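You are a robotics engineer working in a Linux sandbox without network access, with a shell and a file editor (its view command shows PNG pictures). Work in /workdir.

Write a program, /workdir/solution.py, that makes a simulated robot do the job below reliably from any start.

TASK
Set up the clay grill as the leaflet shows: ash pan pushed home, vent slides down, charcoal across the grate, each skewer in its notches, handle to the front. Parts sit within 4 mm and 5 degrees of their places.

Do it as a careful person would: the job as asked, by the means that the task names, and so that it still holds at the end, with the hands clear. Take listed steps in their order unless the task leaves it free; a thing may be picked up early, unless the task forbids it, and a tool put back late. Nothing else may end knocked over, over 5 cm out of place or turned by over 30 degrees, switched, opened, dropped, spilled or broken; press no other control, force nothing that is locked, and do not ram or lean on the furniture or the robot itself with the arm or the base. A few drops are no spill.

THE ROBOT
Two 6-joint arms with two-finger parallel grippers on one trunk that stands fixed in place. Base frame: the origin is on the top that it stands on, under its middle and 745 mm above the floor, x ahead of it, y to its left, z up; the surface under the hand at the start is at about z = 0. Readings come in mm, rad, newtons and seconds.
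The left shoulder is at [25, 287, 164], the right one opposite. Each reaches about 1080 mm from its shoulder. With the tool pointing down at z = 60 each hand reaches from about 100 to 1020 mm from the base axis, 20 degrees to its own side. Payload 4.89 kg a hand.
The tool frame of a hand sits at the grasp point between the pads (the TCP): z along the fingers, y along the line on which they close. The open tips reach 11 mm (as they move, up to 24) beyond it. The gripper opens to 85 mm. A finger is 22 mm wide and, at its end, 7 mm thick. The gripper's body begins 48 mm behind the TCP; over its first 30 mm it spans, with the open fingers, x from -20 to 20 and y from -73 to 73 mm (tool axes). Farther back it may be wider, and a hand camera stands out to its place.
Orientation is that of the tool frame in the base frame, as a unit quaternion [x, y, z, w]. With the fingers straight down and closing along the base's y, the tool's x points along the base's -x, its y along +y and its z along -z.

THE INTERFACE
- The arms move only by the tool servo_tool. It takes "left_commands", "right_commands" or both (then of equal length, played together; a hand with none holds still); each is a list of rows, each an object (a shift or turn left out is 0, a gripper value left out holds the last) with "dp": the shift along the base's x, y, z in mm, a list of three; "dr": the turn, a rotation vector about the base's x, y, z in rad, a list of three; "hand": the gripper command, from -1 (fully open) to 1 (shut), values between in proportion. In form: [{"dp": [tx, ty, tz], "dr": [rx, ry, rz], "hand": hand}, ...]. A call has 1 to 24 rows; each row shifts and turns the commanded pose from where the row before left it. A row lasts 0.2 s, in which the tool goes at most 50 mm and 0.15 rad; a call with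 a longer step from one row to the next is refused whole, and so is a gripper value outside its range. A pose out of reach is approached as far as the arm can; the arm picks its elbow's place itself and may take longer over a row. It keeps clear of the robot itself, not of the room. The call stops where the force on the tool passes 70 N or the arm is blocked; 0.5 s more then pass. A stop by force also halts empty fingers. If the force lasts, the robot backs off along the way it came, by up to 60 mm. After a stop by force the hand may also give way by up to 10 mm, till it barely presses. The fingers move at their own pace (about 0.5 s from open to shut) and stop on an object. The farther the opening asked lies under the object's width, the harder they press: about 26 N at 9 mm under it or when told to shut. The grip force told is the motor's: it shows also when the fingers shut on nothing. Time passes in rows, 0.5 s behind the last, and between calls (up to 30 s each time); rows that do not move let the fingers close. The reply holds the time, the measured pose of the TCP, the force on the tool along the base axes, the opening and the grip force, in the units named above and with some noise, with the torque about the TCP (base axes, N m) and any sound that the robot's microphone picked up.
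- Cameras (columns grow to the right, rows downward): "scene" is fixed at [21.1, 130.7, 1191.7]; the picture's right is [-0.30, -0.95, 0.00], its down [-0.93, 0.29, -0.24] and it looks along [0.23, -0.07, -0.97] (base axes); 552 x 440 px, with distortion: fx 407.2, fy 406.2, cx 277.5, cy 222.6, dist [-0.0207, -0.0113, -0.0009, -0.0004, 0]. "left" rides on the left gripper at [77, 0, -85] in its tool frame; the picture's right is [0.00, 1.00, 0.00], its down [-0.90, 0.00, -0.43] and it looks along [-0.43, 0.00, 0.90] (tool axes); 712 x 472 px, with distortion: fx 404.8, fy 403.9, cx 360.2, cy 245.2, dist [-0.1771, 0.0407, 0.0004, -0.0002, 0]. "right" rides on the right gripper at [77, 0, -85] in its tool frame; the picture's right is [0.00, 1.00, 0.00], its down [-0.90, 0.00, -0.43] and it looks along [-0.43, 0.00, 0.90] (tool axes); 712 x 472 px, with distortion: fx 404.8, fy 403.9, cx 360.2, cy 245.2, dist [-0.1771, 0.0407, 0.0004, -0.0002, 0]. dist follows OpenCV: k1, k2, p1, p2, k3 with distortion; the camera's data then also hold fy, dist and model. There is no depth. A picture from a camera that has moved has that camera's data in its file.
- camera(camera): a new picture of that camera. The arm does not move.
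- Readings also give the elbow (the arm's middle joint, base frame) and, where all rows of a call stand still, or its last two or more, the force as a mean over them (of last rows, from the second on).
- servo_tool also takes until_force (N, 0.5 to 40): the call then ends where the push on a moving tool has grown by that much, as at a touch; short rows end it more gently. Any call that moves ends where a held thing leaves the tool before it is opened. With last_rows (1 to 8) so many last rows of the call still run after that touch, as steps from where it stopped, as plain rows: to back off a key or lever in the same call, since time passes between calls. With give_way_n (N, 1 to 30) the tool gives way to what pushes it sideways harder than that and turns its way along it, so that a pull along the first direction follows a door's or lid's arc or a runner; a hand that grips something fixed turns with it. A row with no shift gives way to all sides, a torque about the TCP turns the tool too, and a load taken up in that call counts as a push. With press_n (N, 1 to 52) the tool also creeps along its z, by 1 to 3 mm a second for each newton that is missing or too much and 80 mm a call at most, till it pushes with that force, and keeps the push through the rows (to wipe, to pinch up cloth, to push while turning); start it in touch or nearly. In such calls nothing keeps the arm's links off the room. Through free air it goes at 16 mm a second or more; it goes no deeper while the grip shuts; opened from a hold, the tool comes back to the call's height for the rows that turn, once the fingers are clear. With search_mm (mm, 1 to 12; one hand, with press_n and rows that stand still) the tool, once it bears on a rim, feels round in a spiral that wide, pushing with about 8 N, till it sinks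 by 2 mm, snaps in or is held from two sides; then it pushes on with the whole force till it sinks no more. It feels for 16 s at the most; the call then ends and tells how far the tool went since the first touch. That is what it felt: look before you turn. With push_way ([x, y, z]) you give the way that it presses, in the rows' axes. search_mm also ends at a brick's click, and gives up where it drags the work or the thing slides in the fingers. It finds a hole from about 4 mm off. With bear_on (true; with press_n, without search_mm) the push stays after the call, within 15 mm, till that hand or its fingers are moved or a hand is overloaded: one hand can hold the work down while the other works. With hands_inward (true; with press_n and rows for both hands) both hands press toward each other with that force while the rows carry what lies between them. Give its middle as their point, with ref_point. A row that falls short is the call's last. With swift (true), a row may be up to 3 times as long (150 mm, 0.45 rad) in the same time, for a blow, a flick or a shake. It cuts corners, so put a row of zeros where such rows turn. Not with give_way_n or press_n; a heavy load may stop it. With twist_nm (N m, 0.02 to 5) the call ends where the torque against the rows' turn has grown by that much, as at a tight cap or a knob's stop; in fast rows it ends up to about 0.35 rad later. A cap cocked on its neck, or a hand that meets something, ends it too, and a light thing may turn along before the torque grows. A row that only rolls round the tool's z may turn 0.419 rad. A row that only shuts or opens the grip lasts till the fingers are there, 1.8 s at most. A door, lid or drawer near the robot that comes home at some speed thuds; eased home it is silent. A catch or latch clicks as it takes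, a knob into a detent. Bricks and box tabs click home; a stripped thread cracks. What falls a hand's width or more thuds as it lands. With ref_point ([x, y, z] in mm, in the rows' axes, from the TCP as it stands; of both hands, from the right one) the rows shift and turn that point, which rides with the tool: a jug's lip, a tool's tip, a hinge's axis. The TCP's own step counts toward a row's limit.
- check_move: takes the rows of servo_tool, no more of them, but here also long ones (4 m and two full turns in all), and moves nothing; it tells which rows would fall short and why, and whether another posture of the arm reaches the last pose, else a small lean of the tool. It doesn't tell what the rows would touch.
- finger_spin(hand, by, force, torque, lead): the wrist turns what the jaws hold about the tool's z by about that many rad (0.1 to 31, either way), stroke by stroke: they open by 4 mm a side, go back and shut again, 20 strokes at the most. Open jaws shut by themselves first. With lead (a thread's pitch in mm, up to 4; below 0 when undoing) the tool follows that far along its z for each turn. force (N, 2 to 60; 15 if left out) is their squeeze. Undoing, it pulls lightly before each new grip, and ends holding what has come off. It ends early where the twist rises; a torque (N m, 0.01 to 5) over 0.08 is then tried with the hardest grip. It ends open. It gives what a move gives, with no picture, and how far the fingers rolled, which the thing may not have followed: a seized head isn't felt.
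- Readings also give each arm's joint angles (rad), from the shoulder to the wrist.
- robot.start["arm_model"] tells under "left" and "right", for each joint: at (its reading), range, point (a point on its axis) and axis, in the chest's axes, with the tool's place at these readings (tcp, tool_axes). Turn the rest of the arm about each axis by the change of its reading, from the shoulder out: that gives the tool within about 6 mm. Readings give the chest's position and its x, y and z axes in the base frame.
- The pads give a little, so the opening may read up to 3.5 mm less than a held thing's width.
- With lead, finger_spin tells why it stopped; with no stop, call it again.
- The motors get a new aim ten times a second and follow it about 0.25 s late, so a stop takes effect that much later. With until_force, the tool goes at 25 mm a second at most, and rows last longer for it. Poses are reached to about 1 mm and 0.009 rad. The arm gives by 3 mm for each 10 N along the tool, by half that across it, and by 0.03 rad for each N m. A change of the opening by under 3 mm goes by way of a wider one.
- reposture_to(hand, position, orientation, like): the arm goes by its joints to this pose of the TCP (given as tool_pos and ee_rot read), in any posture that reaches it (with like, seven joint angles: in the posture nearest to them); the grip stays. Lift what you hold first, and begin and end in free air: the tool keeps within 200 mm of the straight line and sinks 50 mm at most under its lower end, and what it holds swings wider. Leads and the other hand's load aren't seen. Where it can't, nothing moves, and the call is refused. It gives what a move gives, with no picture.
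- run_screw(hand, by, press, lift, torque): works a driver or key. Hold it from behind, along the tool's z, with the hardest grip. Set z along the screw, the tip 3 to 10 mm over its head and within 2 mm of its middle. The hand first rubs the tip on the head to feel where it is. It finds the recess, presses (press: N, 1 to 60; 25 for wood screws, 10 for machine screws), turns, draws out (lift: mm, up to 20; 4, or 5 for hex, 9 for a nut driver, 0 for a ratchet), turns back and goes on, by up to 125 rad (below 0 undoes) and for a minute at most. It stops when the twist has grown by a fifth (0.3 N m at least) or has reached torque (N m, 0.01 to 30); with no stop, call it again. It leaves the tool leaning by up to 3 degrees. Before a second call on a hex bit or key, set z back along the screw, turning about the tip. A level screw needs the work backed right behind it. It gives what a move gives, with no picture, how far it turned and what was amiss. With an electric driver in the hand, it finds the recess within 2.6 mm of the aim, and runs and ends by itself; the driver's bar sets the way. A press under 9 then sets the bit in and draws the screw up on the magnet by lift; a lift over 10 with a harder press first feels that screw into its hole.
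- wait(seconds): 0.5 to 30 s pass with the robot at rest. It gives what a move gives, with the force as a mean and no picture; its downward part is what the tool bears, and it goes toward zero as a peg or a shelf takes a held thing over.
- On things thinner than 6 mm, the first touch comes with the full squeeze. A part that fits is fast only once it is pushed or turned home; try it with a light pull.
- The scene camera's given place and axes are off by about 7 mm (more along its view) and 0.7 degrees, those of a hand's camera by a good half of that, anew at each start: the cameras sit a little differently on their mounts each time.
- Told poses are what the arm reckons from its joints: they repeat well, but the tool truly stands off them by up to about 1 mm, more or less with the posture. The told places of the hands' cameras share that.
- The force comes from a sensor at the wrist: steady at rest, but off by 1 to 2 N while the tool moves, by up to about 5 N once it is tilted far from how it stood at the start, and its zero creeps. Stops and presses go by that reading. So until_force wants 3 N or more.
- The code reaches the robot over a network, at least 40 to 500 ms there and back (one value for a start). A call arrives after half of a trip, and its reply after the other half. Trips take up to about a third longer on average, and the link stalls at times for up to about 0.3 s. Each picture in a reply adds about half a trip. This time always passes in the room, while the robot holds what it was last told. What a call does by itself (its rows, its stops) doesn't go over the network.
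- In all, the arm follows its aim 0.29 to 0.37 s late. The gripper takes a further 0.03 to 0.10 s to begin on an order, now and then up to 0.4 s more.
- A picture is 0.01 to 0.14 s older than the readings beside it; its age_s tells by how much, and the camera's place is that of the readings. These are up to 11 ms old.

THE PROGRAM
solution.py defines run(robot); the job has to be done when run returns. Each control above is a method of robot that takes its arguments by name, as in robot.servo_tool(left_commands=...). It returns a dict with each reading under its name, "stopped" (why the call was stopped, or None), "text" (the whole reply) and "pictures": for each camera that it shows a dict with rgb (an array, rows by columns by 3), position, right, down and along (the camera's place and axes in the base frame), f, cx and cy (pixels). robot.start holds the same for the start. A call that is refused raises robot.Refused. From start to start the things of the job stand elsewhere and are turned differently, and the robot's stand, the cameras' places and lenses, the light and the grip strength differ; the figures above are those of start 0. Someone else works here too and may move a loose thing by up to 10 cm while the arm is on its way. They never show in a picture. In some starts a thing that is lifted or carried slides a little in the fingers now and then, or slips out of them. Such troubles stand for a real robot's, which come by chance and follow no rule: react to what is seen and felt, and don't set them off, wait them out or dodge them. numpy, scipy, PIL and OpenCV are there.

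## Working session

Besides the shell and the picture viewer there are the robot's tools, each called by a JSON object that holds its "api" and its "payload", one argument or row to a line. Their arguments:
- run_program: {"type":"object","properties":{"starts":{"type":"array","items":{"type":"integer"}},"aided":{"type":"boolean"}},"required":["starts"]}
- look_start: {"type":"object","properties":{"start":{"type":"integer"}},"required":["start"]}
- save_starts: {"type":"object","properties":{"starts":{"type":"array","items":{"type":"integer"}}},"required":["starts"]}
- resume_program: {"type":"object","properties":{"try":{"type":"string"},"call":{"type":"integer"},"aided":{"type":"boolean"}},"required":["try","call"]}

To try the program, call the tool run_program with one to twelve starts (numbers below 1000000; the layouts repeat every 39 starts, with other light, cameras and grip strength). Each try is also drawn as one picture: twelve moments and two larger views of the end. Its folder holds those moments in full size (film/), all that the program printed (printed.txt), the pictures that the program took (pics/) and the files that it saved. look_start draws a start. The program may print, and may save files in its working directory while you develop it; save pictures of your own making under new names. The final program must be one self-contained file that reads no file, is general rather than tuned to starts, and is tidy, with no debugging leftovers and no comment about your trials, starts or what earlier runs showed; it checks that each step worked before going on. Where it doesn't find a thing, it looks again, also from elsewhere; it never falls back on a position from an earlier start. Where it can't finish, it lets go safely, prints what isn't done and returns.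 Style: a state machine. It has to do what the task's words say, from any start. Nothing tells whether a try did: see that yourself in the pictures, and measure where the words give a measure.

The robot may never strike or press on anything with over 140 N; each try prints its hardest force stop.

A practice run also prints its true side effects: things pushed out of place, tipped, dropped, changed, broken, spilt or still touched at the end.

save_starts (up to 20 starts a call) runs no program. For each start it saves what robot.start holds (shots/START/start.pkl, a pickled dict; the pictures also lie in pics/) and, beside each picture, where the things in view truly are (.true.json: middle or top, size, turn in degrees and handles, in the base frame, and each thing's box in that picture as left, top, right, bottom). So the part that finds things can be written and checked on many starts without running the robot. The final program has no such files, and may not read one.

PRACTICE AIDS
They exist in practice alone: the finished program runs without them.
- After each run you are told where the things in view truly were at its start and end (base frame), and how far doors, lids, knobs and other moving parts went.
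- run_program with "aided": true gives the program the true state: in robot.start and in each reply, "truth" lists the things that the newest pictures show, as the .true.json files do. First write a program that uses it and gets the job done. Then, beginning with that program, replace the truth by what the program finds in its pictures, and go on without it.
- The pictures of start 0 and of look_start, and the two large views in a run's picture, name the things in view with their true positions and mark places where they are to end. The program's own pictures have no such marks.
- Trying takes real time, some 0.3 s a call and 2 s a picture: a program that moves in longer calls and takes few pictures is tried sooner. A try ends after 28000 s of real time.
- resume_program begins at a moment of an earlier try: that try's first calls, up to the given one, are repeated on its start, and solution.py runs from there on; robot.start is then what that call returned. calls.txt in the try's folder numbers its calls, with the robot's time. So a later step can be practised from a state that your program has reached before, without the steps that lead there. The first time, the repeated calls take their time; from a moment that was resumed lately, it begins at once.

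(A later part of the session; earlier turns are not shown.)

```bash
cd /workdir; for r in 033_start31 033_start52 033_start63 032_start26; do echo $r; k=left; [ $r = 032_start26 ] && k=right; grep -B10 "VERIFY $k log" runs/$r/log.txt | grep "log\|seated\|stop\|grill" | cut -c1-175; done
```

```text
033_start31
[162 t=323] PLAN log at [ 306.5 -122.9   17.8] -> left log left lean 0 x [ 0.  1. -0.] open 63 cost 3.7 cpu 2.1
    fit v[39] log s=0.98 last=[0.98, 82.0] d=[ 0.9 -0.1 -0.8] r=[ 0.   0.  -0.3] vs truth [ 1.4 -0.  -1. ] yaw 0.2 tilt 0.0/0
    fit v[39, 40] log s=0.99 last=[0.98, 86.7] d=[ 0.1  0.1 -0.4] r=[ 0.  0. -0.] vs truth [ 1.5  0.1 -1.4] yaw 0.2 tilt 0.0/0
    fit v[41] log held s=0.90 last=[0.9, 54.03] d=[ 0.   0.1 -1.5] r=[-0.1  1.2  0.1] vs truth [ 1.8  0.3 -0.2] yaw -0.1 tilt 1.1/0
    fit v[41] grill s=0.97 last=[0.97, 121.06] d=[ 0.5  0.7 -0.5] r=[0.  0.  0.1] vs truth [0.4 0.8 4.8] yaw -0.0 tilt 0.0/0
    seated off [0.2 0.4 6.6] [ 0.2 -0.1  0.2] squeeze 40.9 tries 0
    fit v[42, 43] grill s=0.99 last=[0.99, 218.49] d=[ 0.1 -0.2 -0.6] r=[ 0.  0. -0.] vs truth [0.5 0.6 4.7] yaw -0.0 tilt 0.0/0
    fit v[42, 43] log s=0.97 last=[0.96, 63.97] d=[-2.9 -0.5 -0.2] r=[0.2 0.1 0.6] vs truth [ 1.2 -0.  -0.4] yaw -0.5 tilt 0.2/0
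    VERIFY left log [ 0.3 -2.9  0. ] [-0.1  0.2  0.6]
033_start52
[132 t=279] PLAN log at [ 362.7 -264.3   17.8] -> left log left lean 0 x [-0. -1. -0.] open 63 cost 3.3 cpu 2.7
    fit v[36] log s=0.98 last=[0.98, 82.5] d=[-0.5  0.4 -1.1] r=[ 0.  0. -0.] vs truth [ 0.2  0.1 -1.3] yaw 0.2 tilt 0.0/0
    fit v[36, 37] log s=0.97 last=[0.98, 86.04] d=[-0.4  0.1  0.2] r=[ 0.  0. -0.] vs truth [-0.2  0.2 -1.1] yaw 0.2 tilt 0.0/0
    fit v[38] log held s=0.82 last=[0.82, 54.49] d=[-0.6 -0.2 -0.4] r=[-0.   0.2 -0.3] vs truth [-0.4  0.3 -0.8] yaw 0.1 tilt 0.5/0
    fit v[38] grill s=0.99 last=[0.99, 101.08] d=[-0.8  0.3 -0.1] r=[ 0.  0. -0.] vs truth [0.3 0.1 4.3] yaw -0.2 tilt 0.0/0
    seated off [-0.1  0.1  5.1] [-0.1  0.3 -0.2] squeeze 31.5 tries 0
    fit v[39, 40] grill s=1.00 last=[0.99, 208.81] d=[-0.  -0.4 -0. ] r=[ 0.  0. -0.] vs truth [ 0.2 -0.3  4.5] yaw -0.2 tilt 0.0/0
    fit v[39, 40] log s=0.91 last=[0.96, 59.72] d=[ 2.   0.7 -0.6] r=[ 0.1 -0.1 -0.8] vs truth [-0.1  0.3 -0.8] yaw -0.1 tilt 0.2/0
    VERIFY left log [-0.8  1.9  0.4] [ 0.1  0.2 -0.8]
033_start63
[260 t=510] PLAN log at [230.2 -57.8  17.3] -> left log left lean 0 x [-0. -1. -0.] open 63 cost 4.0 cpu 1.9
    fit v[63] log s=0.97 last=[0.97, 69.41] d=[-0.1 -0.  -0.5] r=[0. 0. 0.] vs truth [ 0.1  0.2 -1.2] yaw 0.3 tilt 0.0/0
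    fit v[63, 64] log s=0.99 last=[0.98, 73.33] d=[-0.1  0.   0.2] r=[ 0.  0. -0.] vs truth [ 0.   0.2 -1. ] yaw 0.3 tilt 0.0/0
    fit v[65] log held s=0.96 last=[0.96, 54.28] d=[-0.6  0.  -0.7] r=[-0.1  0.4 -0. ] vs truth [-0.7 -0.7 -0.1] yaw 0.2 tilt 0.4/0
    fit v[65] grill s=0.99 last=[0.99, 120.72] d=[-0.3 -0.4 -0. ] r=[ 0.  0. -0.] vs truth [ 0.2 -0.7  5.2] yaw 0.4 tilt 0.0/0
    seated off [0.9 0.5 5.6] [-0.  -0.1 -0.2] squeeze 36.6 tries 0
    fit v[66, 67] grill s=0.97 last=[0.99, 218.44] d=[ 0.1  0.2 -0.4] r=[ 0.  0. -0.] vs truth [ 0.3 -0.4  4.9] yaw 0.4 tilt 0.0/0
    fit v[66, 67] log s=0.90 last=[0.92, 33.76] d=[ 2.1 -0.9  0.1] r=[-0.2 -0.3  0.1] vs truth [-0.3 -0.4 -0.1] yaw -0.5 tilt 0.3/0
    VERIFY left log [1.  2.1 0.4] [ 0.3 -0.2  0.1]
032_start26
    VERIFY left log [0.2 0.  1.5] [ 0.1  0.  -0.1]
[185 t=435] PLAN log at [ 202.4 -272.3   17.8] -> right log right lean 10 x [0.  1.  0.2] open 63 cost 4.8 cpu 1.1
    fit v[44] log s=0.97 last=[0.97, 77.94] d=[ 0.9 -0.5 -0.7] r=[ 0.   0.  -0.3] vs truth [-0.7  0.2 -0.9] yaw -0.3 tilt 0.0/0
    fit v[44, 45] log s=0.99 last=[0.98, 83.67] d=[ 0.2  0.  -0. ] r=[ 0.  0. -0.] vs truth [-0.5  0.2 -1. ] yaw -0.3 tilt 0.0/0
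    fit v[46] log held s=0.95 last=[0.95, 56.16] d=[ 0.2  0.  -0. ] r=[0.  0.2 0.1] vs truth [ 0.   0.7 -0.6] yaw -0.3 tilt 0.7/0
    fit v[46] grill s=0.77 last=[0.77, 165.4] d=[ 0.2 -0.8  0. ] r=[ 0.   0.  -0.1] vs truth [-1.1 -0.5  4.1] yaw -0.4 tilt 0.0/0
    seated off [-0.3 -0.   4.2] [ 0.5 -0.  -0. ] squeeze 35.5 tries 0
    fit v[47, 48] grill s=0.87 last=[0.96, 226.03] d=[ 0.  -0.3  0. ] r=[0.  0.  0.1] vs truth [-1.1  0.1  4.1] yaw -0.3 tilt 0.0/0
    fit v[47, 48] log s=0.94 last=[0.92, 48.17] d=[-0.1  3.   0.3] r=[-0.1 -0.1 -0. ] vs truth [-0.   0.2  0.1] yaw -0.3 tilt 0.1/0
    VERIFY right log [-3.   0.1  1.7] [ 0.  -0.1 -0. ]
```

```bash
cd /workdir; cat dev/build.sh; wc -l dev/src/*.py; cat dev/src/62_plan.py
```

```text
#!/bin/bash
# usage: build.sh [extra files]  -> solution.py (and dev/sol.py for offline import)
cd /workdir
cat dev/src/*.py > dev/sol.py
cat dev/src/*.py "$@" > solution.py
python3 -m py_compile solution.py
   199 dev/src/10_geometry.py
   189 dev/src/20_shapes.py
   151 dev/src/30_arm.py
   238 dev/src/40_hand.py
   412 dev/src/50_vision.py
   174 dev/src/60_workshop.py
   313 dev/src/62_plan.py
   510 dev/src/70_job.py
  2186 total


# ------------------------------------------------------------------------------ grips and goals

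Grip = namedtuple("Grip", "tool width opening cost")
Goal = namedtuple("Goal", "name shape place entries seen_from push short on", defaults=(None, 5.0, 3.5, None))
Plan = namedtuple("Plan", "cost thing hand grip goal poses")
STANDOFF, LIFT = 70.0, 22.0
SIDESTEPS = [(0, 0)] + [far * turn(Z, way * math.pi / 4)[:2, 0] for far in (12, 28) for way in range(8)]


def grips_at(shape, tip, yaw, pitches, width, best=0, cost=0.0, roll=0, spare=(22, 10)):
    """Grips whose lowest finger corner is at a point; the pitch turns them about the closing line.

    With yaw 0 they close along y, the camera on the side of -x, and a pitch above 0 leans the
    hand toward +x. A grip costs more the less the camera sees of the part in it.
    """
    grips = []
    for pitch, extra in itertools.product(pitches, spare):
        lean, opening = pitch * DEG, min(width + extra, FULL_GAP)
        corner = 4 + 7 * (math.cos(lean) + abs(math.sin(lean)))
        tool = (shift(*tip) @ turn(Z, yaw * DEG) @ turn(X, roll * DEG) @ shift(z=corner) @ turn(Y, lean)
                @ DOWN @ shift(z=11 - tip_reach(width)))
        if shape.solid.gap(moved_balls(tool, hand_balls(opening))) > 1.5:
            price = cost + abs(pitch - best) / 10 + 2 * (extra != spare[0])
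            grips += [Grip(spin @ tool, width, opening, price) for spin in shape.turns]
    return grips


def slide_grips():
    """Grips on the tab, by which the slide can go in, and on the plate, by which it can be set elsewhere."""
    grips = []
    for z, cost in ((8, 0), (19, 2)):
        grips += grips_at(SLIDE, (7, 0, z), 0, (-15, -8, 0, 10, 20, 25, 30, 35), 10, 25, cost, spare=(18, 10))
        grips += grips_at(SLIDE, (7, 0, z), 180, (-30, -20, -10, 0, 8, 15), 10, -15, cost + 3, spare=(18, 10))
    for y, yaw in itertools.product((-18, 18), (-90, 90)):
        grips += grips_at(SLIDE, (-13.5, y, 22), yaw, (-20, 0, 20), 3, cost=6, spare=(14,))
    return grips


def skewer_grips(shape):
    """Grips across two pieces of the food, which is soft; the thin stick can only be taken with the full squeeze."""
    depths = (4 - shape.height, 0), (-5, 1), (-2.5, 4)
    return [grip for y, yaw, (z, cost) in itertools.product((-13, 13), (-90, 90), depths)
            for grip in grips_at(shape, (0, y, z), yaw, (-45, -30, -15, 0, 15, 30, 45), 2 * shape.height,
                                 cost=cost + 2 * (y * yaw < 0), spare=(16, 9))]


GRIPS = {
    PAN: grips_at(PAN, (0, -62, 3), -90, (-10, 0, 10, 18, 22, 26, 30, 35, 40), 7.6, best=30)
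    + grips_at(PAN, (0, -62, 3), 90, (-30, -22, -15, -8, 0, 10), 7.6, best=-20, cost=3),
    SLIDE: slide_grips(),
    GRATE: grips_at(GRATE, (0, 0, 8), 90, (-50, -40, -30, -20, -10, 0, 10, 20, 30, 40, 50), 70, spare=(15,)),
    LOG: grips_at(LOG, (0, 0, -7.5), 90, (-20, -10, 0, 10, 20, 30), 41)
    + grips_at(LOG, (0, 0, -13), 90, (-45, -30, -15, 0, 15, 30, 45), 41)
    + [grip for roll in (-30, 30)
       for grip in grips_at(LOG, (0, 0, -1), 90, (-20, 0, 20), 35.6, cost=3, roll=roll, spare=(10,))],
    FRAME: [grip for side in (-1, 1)
            for grip in grips_at(FRAME, (-24 * side, -60.5, 3.5), 90 - 90 * side, (0,), 22)],
    BAR: [grip for x, cost in ((-22, 0), (22, 1), (-44, 3), (44, 4))
          for grip in grips_at(BAR, (x, 0, 2.5), 0, (-20, 0, 12, 24, 34), 12, 5, cost, spare=(18, 10))],
    **{shape: skewer_grips(shape) for shape in SKEWERS},
}


# The shut fingers beside the leaflet's left or right edge, half way up.
PUSH_GAP = 10.0
PUSHES = {side: grips_at(LEAFLET, (side * (223.5 + PUSH_GAP), -1, 125), 90, (-15, 0, -30), 0, spare=(0,))
          for side in (-1, 1)}


def from_above(height):
    return [[shift(z=height), shift()]]


def slide_goal(name, side):
    entries = [[shift(8 * side, 0, 54), shift(z=46), shift()]]
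    return Goal(name, SLIDE, standing(140.5 * side, 0, (1 - side) * math.pi / 2, 30), entries, (120 * side, 0, 200))


def pan_entry(side):
    """The slot is hardly wider than the pan: one corner goes in first and rests on its wall, then the other."""
    corner = (72, -8, 5), (72, 7, 5), (77, 7, 5), (77, 8, 0)
    return [*(standing(side * x, depth - 67.5, side * yaw * DEG, 5) @ shift(-75 * side, -47.3)
              for x, depth, yaw in corner), shift(0, -95, 5), shift(0, -25, 2), shift(z=1.5)]


# The leaflet's steps in order. Places are in the grill's frame: x to the right from its front, y back.
GOALS = [
    Goal("ash pan", PAN, shift(0, -24.7, 26), [pan_entry(-1), pan_entry(1)], (0, -120, 200), push=6),
    slide_goal("right vent slide", 1),
    slide_goal("left vent slide", -1),
    Goal("grate", GRATE, shift(z=58), from_above(74), (60, 25, 220)),
    *(Goal(name + " log", LOG, shift(x, 0, 81.8), from_above(70), (-x or 70, 0, 200), short=8)
      for name, x in (("left", -66), ("right", 66), ("middle", 0))),
    Goal("rim frame", FRAME, shift(z=103), from_above(30), (70, 90, 220), short=10.3),
    *(Goal(name + " bar", BAR, shift(0, y, 119), from_above(28), (0, -2 * y, 200), short=5.5, on="rim frame")
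      for name, y in (("back", 55), ("front", -55))),
    *(Goal(shape.name, shape, shift(x, 0, 130), from_above(30), (-1.6 * x or 100, 0, 190), push=3.5, short=5)
      for shape, x in zip(SKEWERS, (-66, 0, 66))),
]

# Where nothing loose may stand while a part goes in, in the grill's frame.
LANES = {PAN: box(92, (-250, -68), (22, 130)), SLIDE: doubled(box((125, 178), 40, (24, 130)))}


def entry_poses(goal, base):
    """The part's poses from the first point of its entry to its place."""
    return [base @ step @ goal.place for step in goal.entries[0]]


def fits(gap, grip):
    """Whether the fingers' gap is that of a grip on its thing."""
    return max(grip.width - 3.5, 1) < gap < grip.width + 2


def release_gap(grip):
    return min(grip.width + 5, FULL_GAP)


def backed(tool, distance=STANDOFF):
    return tool @ shift(z=-distance)


def lift_off(arm, solid, thing, grip):
    """The tool poses on which a thing comes clear: straight up or, under an overhang, aside first; or None."""
    tool, skin = thing.pose @ grip.tool, moved_balls(thing.pose, thing.shape.skin)
    space = Space(arm, solid, None, [grip.width], moved_balls(inverse(tool), skin))
    best, most = None, -2.5
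    for x, y in SIDESTEPS:
        rise = next((z for z in np.arange(LIFT, 120, 10) if solid.gap(moved_balls(shift(x, y, z), skin)) > 8), LIFT)
        way = [step @ tool for step in (shift(z=4), shift(x, y, 4), shift(x, y, rise))]
        room = space.least(stepwise(way, 4), most)
        if room > most + 0.5:
            best, most = way, room
        if most > 2:
            break
    return best


def pick_room(arm, solid, thing, grip):
    """The free room of a grip on a thing, and the tool poses that belong to it."""
    tool = thing.pose @ grip.tool
    poses = [tool, backed(tool, 15), backed(tool, 40), shift(z=LIFT) @ tool, backed(tool)]
    room = Space(arm, solid, None, (grip.width, grip.opening)).least(poses[:4])
    if room > 0:
        room = min(room, Space(arm, solid + thing.solid(), None, (FULL_GAP,)).clearance(poses[4]))
    return room, poses


def place_room(arm, solid, loose, grip, goal, base):
    """The free room for a grip on the way into a goal; the part itself only minds loose things."""
    parts = entry_poses(goal, base)
    parts[-1] = shift(z=goal.short - 1 if goal.name and goal.short > 5 else 0) @ parts[-1]
    way = stepwise(parts, 35)[::-1]
    poses = [part @ grip.tool for part in way] + [backed(parts[-1] @ grip.tool)]
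    room = Space(arm, solid, None, (grip.width, release_gap(grip))).least(poses, -3.0)
    return min(room, *(loose.gap(moved_balls(part, goal.shape.balls)) for part in way)), poses


def crowding(room):
    """The cost of having little room."""
    return 12 / (1 + room)


class Planner:
    """Chooses the part, the hand and the grip for a goal, or a move that makes it possible."""

    def __init__(self, shop):
        self.shop = shop
        self.failures = Counter()

    def shun(self, plan):
        """Makes a grip that has failed dearer."""
        self.failures[plan.hand, id(plan.grip)] += 1

    def grips(self, shape):
        """Each hand with each grip on a shape, and what that costs in itself."""
        return [(grip.cost + 3 * self.failures[hand, id(grip)], hand, grip)
                for hand, grip in itertools.product(self.shop.hands, GRIPS[shape])]

    def bother(self, hand, poses):
        """The cost of keeping the other arm clear while a hand goes through some poses; None where it can't be."""
        joints = next(self.shop.parks(self.shop.other(hand), [poses[0], *poses[-2:]]), None)
        return None if joints is None else 4 * (joints[0] > PARKS[0][0])

    def takes(self, thing, grips, *without):
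        """Those of some grips by which a thing can be taken where it stands, with their poses."""
        solid = self.shop.room(thing, *without)
        for cost, hand, grip in grips:
            room, poses = pick_room(hand.arm, solid, thing, grip)
            if room > 1.5 and (bother := self.bother(hand, poses)) is not None:
                blind = solid.crossed(moved(poses[2], CAMERA_MOUNT[:3, 3]), poses[0][None, :3, 3])[0]
                yield cost + crowding(room) + bother + 3 * blind, hand, grip, poses

    def puts(self, thing, hand, grip, goal, *without):
        """The ways in which a grip can bring a thing to a goal: cost, turned goal and poses."""
        shop = self.shop
        solid, base = shop.room(thing, *without), shop.base(goal)
        loose = MAST + union(other.solid() for other in shop.loose() if other not in (thing, *without))
        for spin, entry in itertools.product(thing.shape.turns, goal.entries):
            turned = goal._replace(place=goal.place @ spin, entries=[entry])
            room, poses = place_room(hand.arm, solid, loose, grip, turned, base)
            if room > 0.5 and (bother := self.bother(hand, poses)) is not None:
                yield crowding(room) + bother, turned, poses

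    def plans(self, thing, takes, goal):
        for cost, hand, grip, first in takes:
            for more, turned, second in self.puts(thing, hand, grip, goal):
                swing = np.abs(hand.arm.solve(first[0]) - hand.arm.solve(second[0])).max()
                yield Plan(cost + more + swing / 4, thing, hand, grip, turned, first)

    def cheapest(self, plans):
        """The cheapest plan for which there is a way to carry the thing."""
        for plan in sorted(plans, key=lambda plan: plan.cost)[:12]:
            arm, solid = plan.hand.arm, self.shop.room(plan.thing)
            load = moved_balls(inverse(plan.grip.tool), plan.thing.shape.balls)
            hover = entry_poses(plan.goal, self.shop.base(plan.goal))[0] @ plan.grip.tool
            if self.shop.in_slot(plan.thing):
                return plan
            lift = lift_off(arm, solid, plan.thing, plan.grip)
            if lift and Space(arm, solid, None, [plan.grip.width], load).route(lift[-1], hover):
                return plan
        return None

    def direct(self, things, goal):
        return self.cheapest(plan for thing in things
                             for plan in self.plans(thing, self.takes(thing, self.grips(thing.shape)), goal))

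    def spots(self, thing, near):
        """Goals on free places of the table, the nearest first."""
        shop, shape = self.shop, thing.shape
        lanes = union(lane for part, lane in LANES.items() if part is not shape and shop.loose(part))
        taken = (shop.solid(thing) + union(dish.solid() for dish in shop.all(DISH)) + MAST + shop.unknown
                 + lanes.at(shop.grill.pose))
        (x0, y0), (x1, y1) = (200, shop.extent[0, 1]), shop.extent[1] - (60, 0)
        points = itertools.product(np.arange(x0, x1, 40), np.arange(y0, y1, 40))
        for x, y in sorted(points, key=lambda point: math.dist(point, near[:2])):
            for yaw in np.arange(0, 360 // len(shape.turns), 30) * DEG:
                pose = standing(x, y, yaw, shape.height)
                balls = moved_balls(pose, shape.balls)
                inside = ((balls[:, :2] > (x0, y0)) & (balls[:, :2] < (x1, y1))).all()
                if inside and taken.gap(balls) > 20:
                    yield Goal(None, shape, pose, from_above(25), short=10)

    def detour(self, thing, takes, goal=None):
        """A plan that sets a thing down where it is out of the way, or from where it can go to a goal."""
        takes = sorted(takes, key=lambda take: take[0])
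        seating = sorted((cost + more, hand.name, id(grip), hand, grip)
                         for cost, hand, grip in (self.grips(thing.shape) if goal else ())
                         for more, *_ in self.puts(thing, hand, grip, goal))
        seating = [(cost, hand, grip) for cost, _, _, hand, grip in seating]
        if not takes or goal and not seating:
            return None
        found = []
        for spot in self.spots(thing, thing.pose[:3, 3]):
            later = next(self.takes(Placed(thing.shape, spot.place), seating or self.grips(thing.shape), thing), None)
            plan = later and next(self.plans(thing, takes, spot), None)
            if plan:
                found.append(plan._replace(cost=plan.cost + later[0]))
            if len(found) == 25:
                break
        return self.cheapest(found)

    def blockers(self, thing, goal):
        """The loose things without which a thing could be taken and brought to its goal."""
        shop, grips = self.shop, self.grips(thing.shape)
        others = [other for other in shop.loose() if other is not thing and other.shape in GRIPS]
        places = thing.pose[:3, 3], entry_poses(goal, shop.grill.pose)[0][:3, 3]
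        others.sort(key=lambda other: min(math.dist(other.pose[:3, 3], place) for place in places))

        def works(without):
            return any(self.takes(thing, grips, *without)) and any(
                any(self.puts(thing, hand, grip, goal, *without)) for _, hand, grip in grips)

        if not works(others):
            return []
        for other in others[::-1]:
            if works([each for each in others if each is not other]):
                others.remove(other)
        return others

    def push_needed(self):
        """The side from which the leaflet has to be pushed to leave the ash pan's lane, and how far."""
        grill, leaflet = self.shop.grill, self.shop.leaflet
        side = math.copysign(1, moved(inverse(leaflet.pose), grill.pose[:3, 3])[0])
        lane = LANES[PAN].at(inverse(leaflet.pose) @ grill.pose)
        return side, next((far for far in range(0, 60, 3)
                           if lane.gap(moved_balls(shift(-side * far), LEAFLET.balls)) > 0), 60)

    def next_move(self, goal):
        """The plan that brings a goal nearer: straight in, by way of a new grip, or after clearing the way."""
        things = self.shop.loose(goal.shape)
        places = [(self.shop.grill.pose @ each.place)[:2, 3] for each in GOALS if each.shape is goal.shape]
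        things = [thing for thing in things
                  if any(math.dist(thing.pose[:2, 3], place) < 70 for place in places)] or things
        plan = self.direct(things, goal)
        for thing in things:
            plan = plan or self.detour(thing, self.takes(thing, self.grips(thing.shape)), goal)
        for thing in things:
            for other in () if plan else self.blockers(thing, goal):
                plan = plan or self.detour(other, self.takes(other, self.grips(other.shape)))
        return plan

    def set_down(self, plan):
        """A plan that brings the thing in the hand to a free place on the table."""
        hand, thing = plan.hand, plan.thing
        grip = plan.grip._replace(tool=inverse(hand.load.pose))
        for spot in self.spots(thing, hand.pose[:3, 3]):
            for _, goal, poses in self.puts(thing, hand, grip, spot):
                if self.shop.space(hand, PARKS[1]).route(hand.aim, poses[-2]):
                    return plan._replace(goal=goal)
        return None
```

```bash
cd /workdir; sed -n 1,330p dev/src/70_job.py
```

```text
# -------------------------------------------------------------------------- the state machine

PARTS = Counter([FRAME, PAN, GRATE, LOG, LOG, LOG, BAR, BAR, DISH, *SKEWERS, SLIDE, SLIDE])
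WHOLE_TABLE = (0, 820), (-880, 680)
SURVEY = [(520, 30), (230, 30), (230, 330), (520, 330)], [(520, -570), (230, -570), (230, -270), (520, -270)]
ALL_ROUND = (0, 0, 420), (-100, 0, 320), (50, 87, 320), (50, -87, 320)
ASLANT = -0.6, 0.6
HELD_FAST = np.array([0.8, 0.5, 0.2, 0.15 * DEG, 0.25 * DEG, 0.4 * DEG])
HELD_SLID = np.array([3.5, 0.8, 3.5, 0.4 * DEG, 4.5 * DEG, 1.0 * DEG])
SLIPS = [turn(Y, tip * DEG) @ shift(z=sink) for tip in (0, -9, 9, -20, 20) for sink in (0, 7)]
JOLTS = [shift(x, y, z) for x, y in ((0, 0), (8, 0), (-8, 0), (0, 8), (0, -8)) for z in (0, 9)]
MISTAKES = [turn(Z, math.pi), shift(20), shift(-20), shift(y=24), shift(y=-24)]
PROBES = (0, 0), (0, 0), (1.3, 0), (-1.3, 0), (0, 1.3), (0, -1.3)
LONGEST_PUSH = 42.0
PATIENCE = 30


def around(point, reach):
    return (point[0] - reach, point[0] + reach), (point[1] - reach, point[1] + reach)


class Job:
    """Each state is a method that does one thing, checks it and returns the next state."""

    def __init__(self, robot):
        self.robot = robot
        self.shop = Workshop(robot)
        self.planner = Planner(self.shop)
        self.views, self.leads, self.suspects, self.lookouts = [], [], [], []
        self.plan, self.tries, self.setbacks, self.pushed = None, 0, 0, 0.0
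        self.rejected, self.doubts = Counter(), []
        self.surveyed = self.reviewed = False

    def run(self):
        state = self.survey
        while state:
            try:
                state = state()
            except (Setback, self.robot.Refused) as trouble:
                print("Setback:", trouble)
                self.setbacks += 1
                if self.setbacks > PATIENCE + 3:
                    break
                state = self.recover
        undone = [goal.name for goal in GOALS if goal.name not in self.shop.seated or goal.name in self.doubts]
        print("Not done: " + ", ".join(undone) if undone else "The grill is set up.")

    # ---- getting to know the table

    def survey(self):
        """Pictures the whole table from above."""
        shop = self.shop
        self.views = [view for hand, spots in zip(shop.hands, SURVEY) for spot in spots
                      for view in shop.look_down(hand, *spot, 480)]
        if not all(self.views_of(hand) for hand in shop.hands):
            raise Setback("a hand finds no way over the table")
        return self.find_grill

    def views_of(self, hand):
        return [view for view in self.views if view.mount is hand.mount]

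    def find_grill(self):
        """Finds the two tall things, so that the hands can come lower."""
        shop = self.shop
        for hand in shop.hands:
            calibrate_by_pads(self.views_of(hand))
        shop.things = []
        area = WHOLE_TABLE
        for shape in (GRILL, LEAFLET):
            found = likely_places(self.views, shape, area, shop.solid(), 1)
            if not found:
                raise Setback(f"the {shape.name} is not to be seen")
            shop.things.append(Placed(shape, found[0][1]))
            x, y = found[0][1][:2, 3]
            area = (x - 150, x + 450), (y - 550, y + 600)
        shop.grill, shop.leaflet = shop.things
        shop.fence()
        return self.calibrate

    def calibrate(self):
        """Learns how each camera sits on its hand, from close views of the grill's rim."""
        shop, views = self.shop, list(self.views)
        for hand in shop.hands[::-1]:
            top, close = shop.grill.pose[:3, 3] + 115 * Z, []
            for heading, height in ((-1.3, 240), (0, 190), (1.3, 240)):
                way = np.array([math.cos(heading), math.sin(heading), 0])
                poses = [station(top - 40 * way + (height + more) * Z, top + 45 * way, heading) for more in (0, 60)]
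                close += shop.look_from(hand, poses)
            if calibrate_by_grill(self.views_of(hand) + close, shop.grill) < 0.7:
                raise Setback("the grill is not where it was seen")
            views += close
        locate(views, shop.leaflet, shop.grill.solid(), spread_of(3, 1))
        return self.find_front

    def find_front(self):
        """Tells the grill's front from its back by the seal over the slot."""
        shop, grill = self.shop, self.shop.grill
        if grill.pose[0, 1] < 0:
            grill.pose = grill.pose @ turn(Z, math.pi)
        front = front_shown(self.views, grill.pose)
        for far in (130, 190):
            if front is None:
                views = shop.look_near(moved(grill.pose, SEAL), [260 * Z - far * grill.pose[:3, 1]])
                front = front_shown(views, grill.pose)
        if front is None:
            raise Setback("the grill's near side is not to be seen")
        if not front:
            grill.pose = grill.pose @ turn(Z, math.pi)
        return self.find_parts

    def missing(self):
        return PARTS - Counter(thing.shape for thing in self.shop.things)

    def search(self, views, area):
        """Adds those of the missing parts to what is known that some views show standing in an area."""
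        shop, middle = self.shop, self.shop.grill.pose[1, 3]
        area = np.clip(area, [[0], [middle - 640]], [[850], [middle + 600]])
        for shape, count in self.missing().items() if views else ():
            shop.things += find_standing(views, shape, area, shop.solid(), count, shop.ground)

    def plan_sweep(self):
        """Lists the spots from above which the cameras see all of the table, ever more closely."""
        middle = self.shop.grill.pose[1, 3]
        self.lookouts = [(hand, x, middle + hand.arm.side * far, height)
                         for height in (480, 400, 330) for hand in self.shop.hands
                         for far in np.arange(0.3 * height, 560, 0.6 * height)
                         for x in np.arange(220, 700, 0.55 * height)]

    def find_parts(self):
        """Looks for the parts in the survey's views, together and one by one."""
        self.search(self.views, around(self.shop.grill.pose[:2, 3], 700))
        for view in self.views:
            self.search([view], around(view.eye(), 300))
        self.surveyed = True
        self.plan_sweep()
        return self.take_stock

    def take_stock(self):
        """Where a part is missing, looks first where it was lost and then all over the table."""
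        self.leads = [lead for lead in self.leads if lead.shape in self.missing()]
        if self.leads:
            return self.inspect
        if self.suspects:
            return self.second_look
        if self.lookouts and set(self.missing()) - {DISH}:
            return self.sweep
        self.shop.fence()
        return self.choose

    def sweep(self):
        for view in self.shop.look_down(*self.lookouts.pop(0)):
            self.search([view], around(view.eye(), 300))
        return self.take_stock

    def lose(self, thing):
        if thing in self.shop.things:
            self.shop.remove(thing)
        self.leads.append(thing)
        self.plan_sweep()

    def inspect(self):
        """Looks from all round at the place where a part was lost, and at what it may have struck."""
        shop, lead = self.shop, self.leads.pop()
        spot = lead.pose[:3, 3] * (1, 1, 0)
        views, area = shop.look_near(spot, ALL_ROUND), around(spot, 220)
        shop.follow_grill(views, 2)
        self.search(views, area)
        for shape in self.missing() if views else ():
            shop.things += self.hunt(views, shape, area, lead)
        self.recheck(views, spot)
        return self.take_stock

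    def hunt(self, views, shape, area, lead):
        """A part that has come to lie on others or is stuck on its way in, as a list of one or none."""
        shop = self.shop
        solid, bed = shop.solid(), shop.bed()
        seeds = [pose for level in (0, 64, 118) for _, pose in likely_places(views, shape, area, solid, 3, level, 0.3)]
        starts = [(settled(shape, seed, bed), bed) for seed in seeds + [lead.pose]]
        for goal in GOALS:
            if goal.shape is shape and goal.name not in shop.seated:
                entry = entry_poses(goal, shop.base(goal))
                starts += [(pose, shop.bed(shop.grill, *shop.all(FRAME))) for pose in stepwise(entry, 10)]
        found = []
        for start, obstacle in starts:
            thing = Placed(shape, start)
            fit = locate(views, thing, solid, spread_of(4, 5, 2.5, 2.5))
            if fit.share > SURE and thing.sunk(obstacle + TABLE) < 3:
                found.append((fit.balance(), thing))
        return [max(found, key=lambda pair: pair[0])[1]] if found else []

    def recheck(self, views, spot):
        """Measures the loose parts near a spot anew, and notes the seated ones that seem out of place."""
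        shop = self.shop
        for thing in shop.loose(*GRIPS):
            if thing.solid().distance(spot[None])[0] < 150:
                self.measure(views, thing, shop.solid(thing), 2.5)
        for goal in GOALS:
            if goal.name in shop.seated and goal.name not in self.doubts:
                pose, (share, seen), flaw = self.reassess(views, goal)
                if seen > 8 and (flaw if share > 0.6 else not shop.covered(goal)):
                    self.suspects.append((goal, pose))

    def reassess(self, views, goal):
        """Where some views show a seated part: its pose, the support for that and what is wrong with it."""
        thing = self.shop.seated[goal.name]
        copy = Placed(thing.shape, thing.pose)
        fit = self.gauge(views, copy, self.shop.solid(thing))
        return copy.pose, fit, self.flaw(copy, goal, 2.2 if self.shop.covered(goal) else 1.2)

    def second_look(self):
        """Looks closely at a seated part that seemed out of place; it counts as loose if that is borne out."""
        shop, (goal, seemed) = self.shop, self.suspects.pop(0)
        thing = shop.seated.get(goal.name)
        if thing:
            views = shop.look_into(goal, ASLANT)
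            shop.follow_grill(views, 2)
            pose, (share, seen), flaw = self.reassess(views, goal)
            if seen > 30 and share < 0.45:
                self.lose(thing)
            elif flaw and share > SURE and apart(pose, seemed)[0] < 3:
                print("Moved:", flaw)
                thing.pose = pose
                shop.unseat(thing)
        return self.take_stock

    # ---- putting one part in its place

    def choose(self):
        """Plans the next move toward the leaflet's first open step."""
        shop = self.shop
        goal = next((goal for goal in GOALS if goal.name not in shop.seated), None)
        if goal is None:
            return self.finish if self.reviewed else self.review
        if goal.shape is PAN and self.pushed < LONGEST_PUSH and self.planner.push_needed()[1]:
            return self.make_room
        place = (shop.base(goal) @ goal.place)[:3, 3]
        almost = [thing for thing in shop.loose(goal.shape) if math.dist(thing.pose[:3, 3], place) < 12]
        if almost and not self.flaw(almost[0], goal):
            shop.seated[goal.name] = almost[0]
            return self.choose
        self.plan = None if almost and self.rejected[goal.name] > 3 else self.planner.next_move(goal)
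        self.tries, self.reviewed = 0, False
        if self.plan:
            return self.approach
        if almost:
            shop.seated[goal.name] = almost[0]
            self.doubts.append(goal.name)
            return self.choose
        print(f"There is no way to bring the {goal.name} to its place." if shop.loose(goal.shape)
              else f"The {goal.name} is not to be seen.")
        return self.finish

    def make_room(self):
        """Pushes the leaflet a little to the side, where it stands in the ash pan's way."""
        shop, leaflet = self.shop, self.shop.leaflet
        side, far = self.planner.push_needed()
        far = min(far + 4, LONGEST_PUSH - self.pushed)
        self.pushed += far
        edge = moved(leaflet.pose, (side * 210, 0, 130))
        hands = sorted(shop.hands, key=lambda hand: math.dist(hand.arm.base, edge))
        for hand, push in itertools.product(hands, PUSHES[side]):
            start, end = (leaflet.pose @ shift(-side * way) @ push.tool for way in (0, PUSH_GAP + far))
            if Space(hand.arm, shop.room(leaflet), None, [0]).least([start, end]) < 5:
                continue
            if shop.reach(hand, shift(z=80) @ start, [start, end]):
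                hand.set_gap(0)
                hand.feel_to([start], 15, "the leaflet's edge")
                hand.follow([end], step=3, until_force=8)
                leaflet.pose = leaflet.pose @ shift(-side * max(0, apart(start, hand.pose)[0] - PUSH_GAP))
                hand.move([start, shift(z=80) @ start], step=15)
                hand.set_gap(FULL_GAP)
                views = shop.look_near(edge, [leaflet.pose[:3, :3] @ (0, far, 300) for far in (-60, -200)])
                locate(views, leaflet, shop.solid(leaflet), spread_of(3, 2))
                break
        return self.choose

    def measure(self, views, thing, solid, sideways):
        """Fits a loose thing anew. Where the newest view doesn't bear it out, it is lost."""
        tilted = thing.pose[2, 2] < 0.9999
        near, far = (spread_of(way, way * (40 / thing.shape.radius + 0.12), 0.3 + tilted, tilted)
                     for way in (sideways, 4))
        refit(views, thing, solid, near, far, [thing.pose @ mistake for mistake in MISTAKES])
        share, seen = support(views[-1:], thing, solid)
        if seen > 20 and share < 0.55:
            self.lose(thing)
        return thing in self.shop.things

    def approach(self):
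        """Brings the hand before the thing and measures it anew, from afar and from close by."""
        shop, (_, thing, hand, grip, _, poses) = self.shop, self.plan
        hand.set_gap(FULL_GAP)
        if not any(shop.reach(hand, backed(thing.pose @ grip.tool, distance), poses)
                   for distance in (STANDOFF + 0.7 * thing.shape.radius, STANDOFF)):
            raise Setback(f"there is no way to the {thing.shape.name}")
        views = [shop.look(hand)]
        self.confirm(views, 2.5)
        hand.set_gap(grip.opening)
        hand.move([backed(thing.pose @ grip.tool, 34)])
        self.confirm(views + [shop.look(hand)], 1.25)
        return self.grip

    def confirm(self, views, sideways):
        """Makes sure that the thing to be taken stands as the plan has it."""
        _, thing, _, grip, _, poses = self.plan
        seen = self.measure(views, thing, self.shop.solid(thing), sideways)
        distance, angle = apart(thing.pose @ grip.tool, poses[0])
        if not seen or distance > 10 or angle > 12 * DEG:
            raise Setback(f"the {thing.shape.name} is not where it was seen")

    def grip(self):
        """Takes hold of the thing and lifts it clear."""
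        shop, (_, thing, hand, grip, *_) = self.shop, self.plan
        tool = thing.pose @ grip.tool
        lift = lift_off(hand.arm, shop.room(thing), thing, grip)
        if not lift and not shop.in_slot(thing):
            raise Setback(f"the {thing.shape.name} lies under something")
        hand.feel_to([backed(tool, 28), tool], 5, "the " + thing.shape.name)
        if thing.shape in SKEWERS:
            hand.pinch(grip.width)
        else:
            hand.set_gap(0)
        if not hand.holds() or not fits(hand.gap, grip):
            self.lose(thing)
            raise Setback(f"the fingers read {hand.gap} mm on the {thing.shape.name}")
        hand.load, hand.held_gap = Placed(thing.shape, inverse(hand.aim) @ thing.pose, held=True), hand.gap
        shop.remove(thing)
        if shop.in_slot(thing):
            self.withdraw()
```

```bash
cd /workdir; sed -n 330,520p dev/src/70_job.py
```

```text
            self.withdraw()
        else:
            hand.move(lift, step=10)
        return self.carry

    def entry(self):
        """The tool poses that take the held part along its entry."""
        hand, goal = self.plan.hand, self.plan.goal
        return [pose @ inverse(hand.load.pose) for pose in entry_poses(goal, self.shop.base(goal))]

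    def withdraw(self):
        """Takes the held part back along its entry, from where it has got to."""
        hand, entry = self.plan.hand, self.entry()
        way = stepwise(entry, 6)[:-1]
        passed = np.argmin([apart(pose, hand.pose)[0] for pose in way])
        hand.move(way[:max(passed, 1)][::-1], step=12)

    def carry(self):
        if not self.shop.reach(self.plan.hand, self.entry()[0], self.entry()):
            raise Setback(f"there is no way to carry the {self.plan.goal.shape.name}")
        return self.align if self.plan.goal.name else self.seat

    def align(self):
        """Measures the part in the hand and the grill under it, until the part stands true before its entry."""
        shop, (_, thing, hand, grip, goal, _) = self.shop, self.plan
        views = []
        for _ in range(3):
            views.append(shop.look(hand))
            believed = hand.load.pose
            starts = [slip @ believed for slip in SLIPS]
            share = refit(views, hand.load, shop.solid(), HELD_FAST, HELD_SLID, starts).share
            if share < 0.48 or abs(hand.gap - hand.held_gap) > 1.5:
                hand.load.pose = believed
                raise Setback(f"the {thing.shape.name} is no longer held as it was taken")
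            shop.follow_grill(views[-1:], 0.6, hand.load.solid().at(hand.pose))
            held = grip._replace(tool=inverse(hand.load.pose))
            if place_room(hand.arm, shop.room(), MAST, held, goal, shop.base(goal))[0] < -3:
                raise Setback(f"the {thing.shape.name} has slid too far in the fingers")
            distance, angle = apart(hand.aim, self.entry()[0])
            hand.move(self.entry()[:1], step=8, spin=0.05)
            if distance < 2.5 and angle < 2 * DEG:
                break
        return self.seat

    def seat(self):
        """Moves the part along its entry until it meets something, which should be its place.

        The move ends sooner where the fingers' knuckles would shove the grill.
        """
        shop, (_, thing, hand, grip, goal, _) = self.shop, self.plan
        probe = shift(*shop.base(goal)[:3, :2] @ PROBES[self.tries])
        *way, home = [probe @ pose for pose in self.entry()]
        inward = unit(home[:3, 3] - way[-1][:3, 3])
        near, beyond = (shift(*depth * inward) @ home for depth in (-goal.short - 6, 3.5 if goal.name else 12))
        end = next((pose for pose in straight(beyond, near, 0.5)
                    if shop.grill.solid().gap(moved_balls(pose, bulk_of(hand_balls(grip.width)))) > 1.2), near)
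        if not hand.follow([*way, near], step=4, until_force=goal.push):
            hand.follow([end], step=1.5, until_force=goal.push)
        if not hand.holds():
            raise Setback(f"the {thing.shape.name} has left the fingers")
        short = (home[:3, 3] - hand.pose[:3, 3]) @ inward
        if short < goal.short or not goal.name:
            return self.release
        self.tries += 1
        self.withdraw()
        if self.tries == len(PROBES):
            raise Setback(f"the {thing.shape.name} stays {short:.0f} mm short of its place")
        return self.align

    def release(self):
        """Lets go of the part and draws the hand back."""
        shop, (_, thing, hand, grip, goal, _) = self.shop, self.plan
        thing.pose = shop.base(goal) @ goal.place
        hand.load = None
        shop.things.append(thing)
        hand.set_gap(release_gap(grip))
        hand.move([backed(hand.aim, 25)], step=8)
        hand.move([backed(hand.aim, STANDOFF - 25)])
        hand.set_gap(FULL_GAP)
        return self.verify if goal.name else self.sight_grill

    def verify(self):
        """Looks from two sides, in doubt from four, whether the part sits in its place; else it counts as loose."""
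        shop, (_, thing, hand, _, goal, _) = self.shop, self.plan
        views = [shop.look(hand)]
        for ways in ([0], ASLANT):
            views += shop.look_into(goal, ways)
            grill = shop.follow_grill(views, 3)
            thing.pose = shop.base(goal) @ goal.place
            seen = (grill.seen < 60 or grill.share > 0.5) and self.gauge(views, thing, shop.solid(thing)).share > 0.5
            if seen and not self.flaw(thing, goal):
                shop.seated[goal.name] = thing
                return self.choose
        if not seen:
            self.lose(thing)
            raise Setback(f"the {goal.name} is not seen in its place")
        self.rejected[goal.name] += 1
        raise Setback(self.flaw(thing, goal))

    def gauge(self, views, thing, solid):
        """Fits a part that should sit where it is believed to, but may stand proud or askew."""
        starts = [jolt @ thing.pose for jolt in JOLTS]
        return refit(views, thing, solid, spread_of(1.2, 1, 0.5, 0.2), spread_of(3, 3, 3, 2), starts)

    def flaw(self, thing, goal, lenience=1.0):
        """How far a part is off its place, in words; None where it sits well. It can't sink into its seat."""
        place = self.shop.base(goal) @ goal.place
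        step, spin = min((difference(place, thing.pose @ spin) for spin in thing.shape.turns),
                         key=lambda pair: np.linalg.norm(pair[1]))
        angle = np.linalg.norm(spin) / DEG
        if max(math.hypot(*step[:2]) / 3.2, step[2] / 3.5, -step[2] / 6, angle / 4) > lenience:
            return f"the {goal.name} lies {np.linalg.norm(step):.0f} mm and {angle:.0f} degrees off its place"
        return None

    def review(self):
        """Looks over the finished grill once more."""
        shop = self.shop
        spot = shop.grill.pose[:3, 3] + 60 * Z
        views = shop.look_near(spot, ALL_ROUND[1:])
        shop.follow_grill(views, 2)
        self.recheck(views, spot)
        self.reviewed = True
        return self.take_stock

    # ---- after a setback

    def recover(self):
        """Sets down what a hand still holds, or frees the hand and looks again."""
        shop = self.shop
        reply = self.robot.wait(seconds=1)
        for hand in shop.hands:
            hand.read(reply)
            hand.aim = hand.pose
        if self.plan:
            self.planner.shun(self.plan)
            hand = self.plan.hand
            if hand.load and hand.holds():
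                plan = self.planner.set_down(self.plan) if self.setbacks < PATIENCE else None
                self.plan, self.tries = plan or self.plan, 0
                return self.carry if plan else self.let_go
        return self.free_hand

    def let_go(self):
        """Lowers what a hand holds until it rests on something."""
        hand = self.plan.hand
        lowest = moved(hand.pose @ hand.load.pose, hand.load.shape.balls[:, :3])[:, 2].min()
        hand.follow([shift(z=-lowest - 3) @ hand.aim], step=4, until_force=4)
        return self.free_hand

    def free_hand(self):
        """Opens the working hand and draws it back from the things."""
        if self.plan:
            (_, thing, hand, grip, *_), self.plan = self.plan, None
            if hand.load:
                thing.pose, hand.load = hand.pose @ hand.load.pose, None
                self.lose(thing)
            if hand.gap < release_gap(grip):
                hand.set_gap(release_gap(grip))
            if self.shop.space(hand).clearance(backed(hand.aim)) > self.shop.space(hand).clearance(hand.aim):
                hand.follow([backed(hand.aim)], step=15)
            hand.set_gap(FULL_GAP)
        if self.setbacks >= PATIENCE:
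            return self.finish
        return self.sight_grill if self.surveyed else self.survey

    def sight_grill(self):
        """Makes sure of the grill's place, for it may have been shifted."""
        shop = self.shop
        views = shop.look_near(shop.grill.pose[:3, 3], [(0, 0, 420)])
        shop.follow_grill(views, 3, far=105)
        return self.take_stock

    def finish(self):
        """Takes both hands out of the way."""
        for hand in self.shop.hands:
            self.shop.retire(hand)
        return None


def run(robot):
    Job(robot).run()
```

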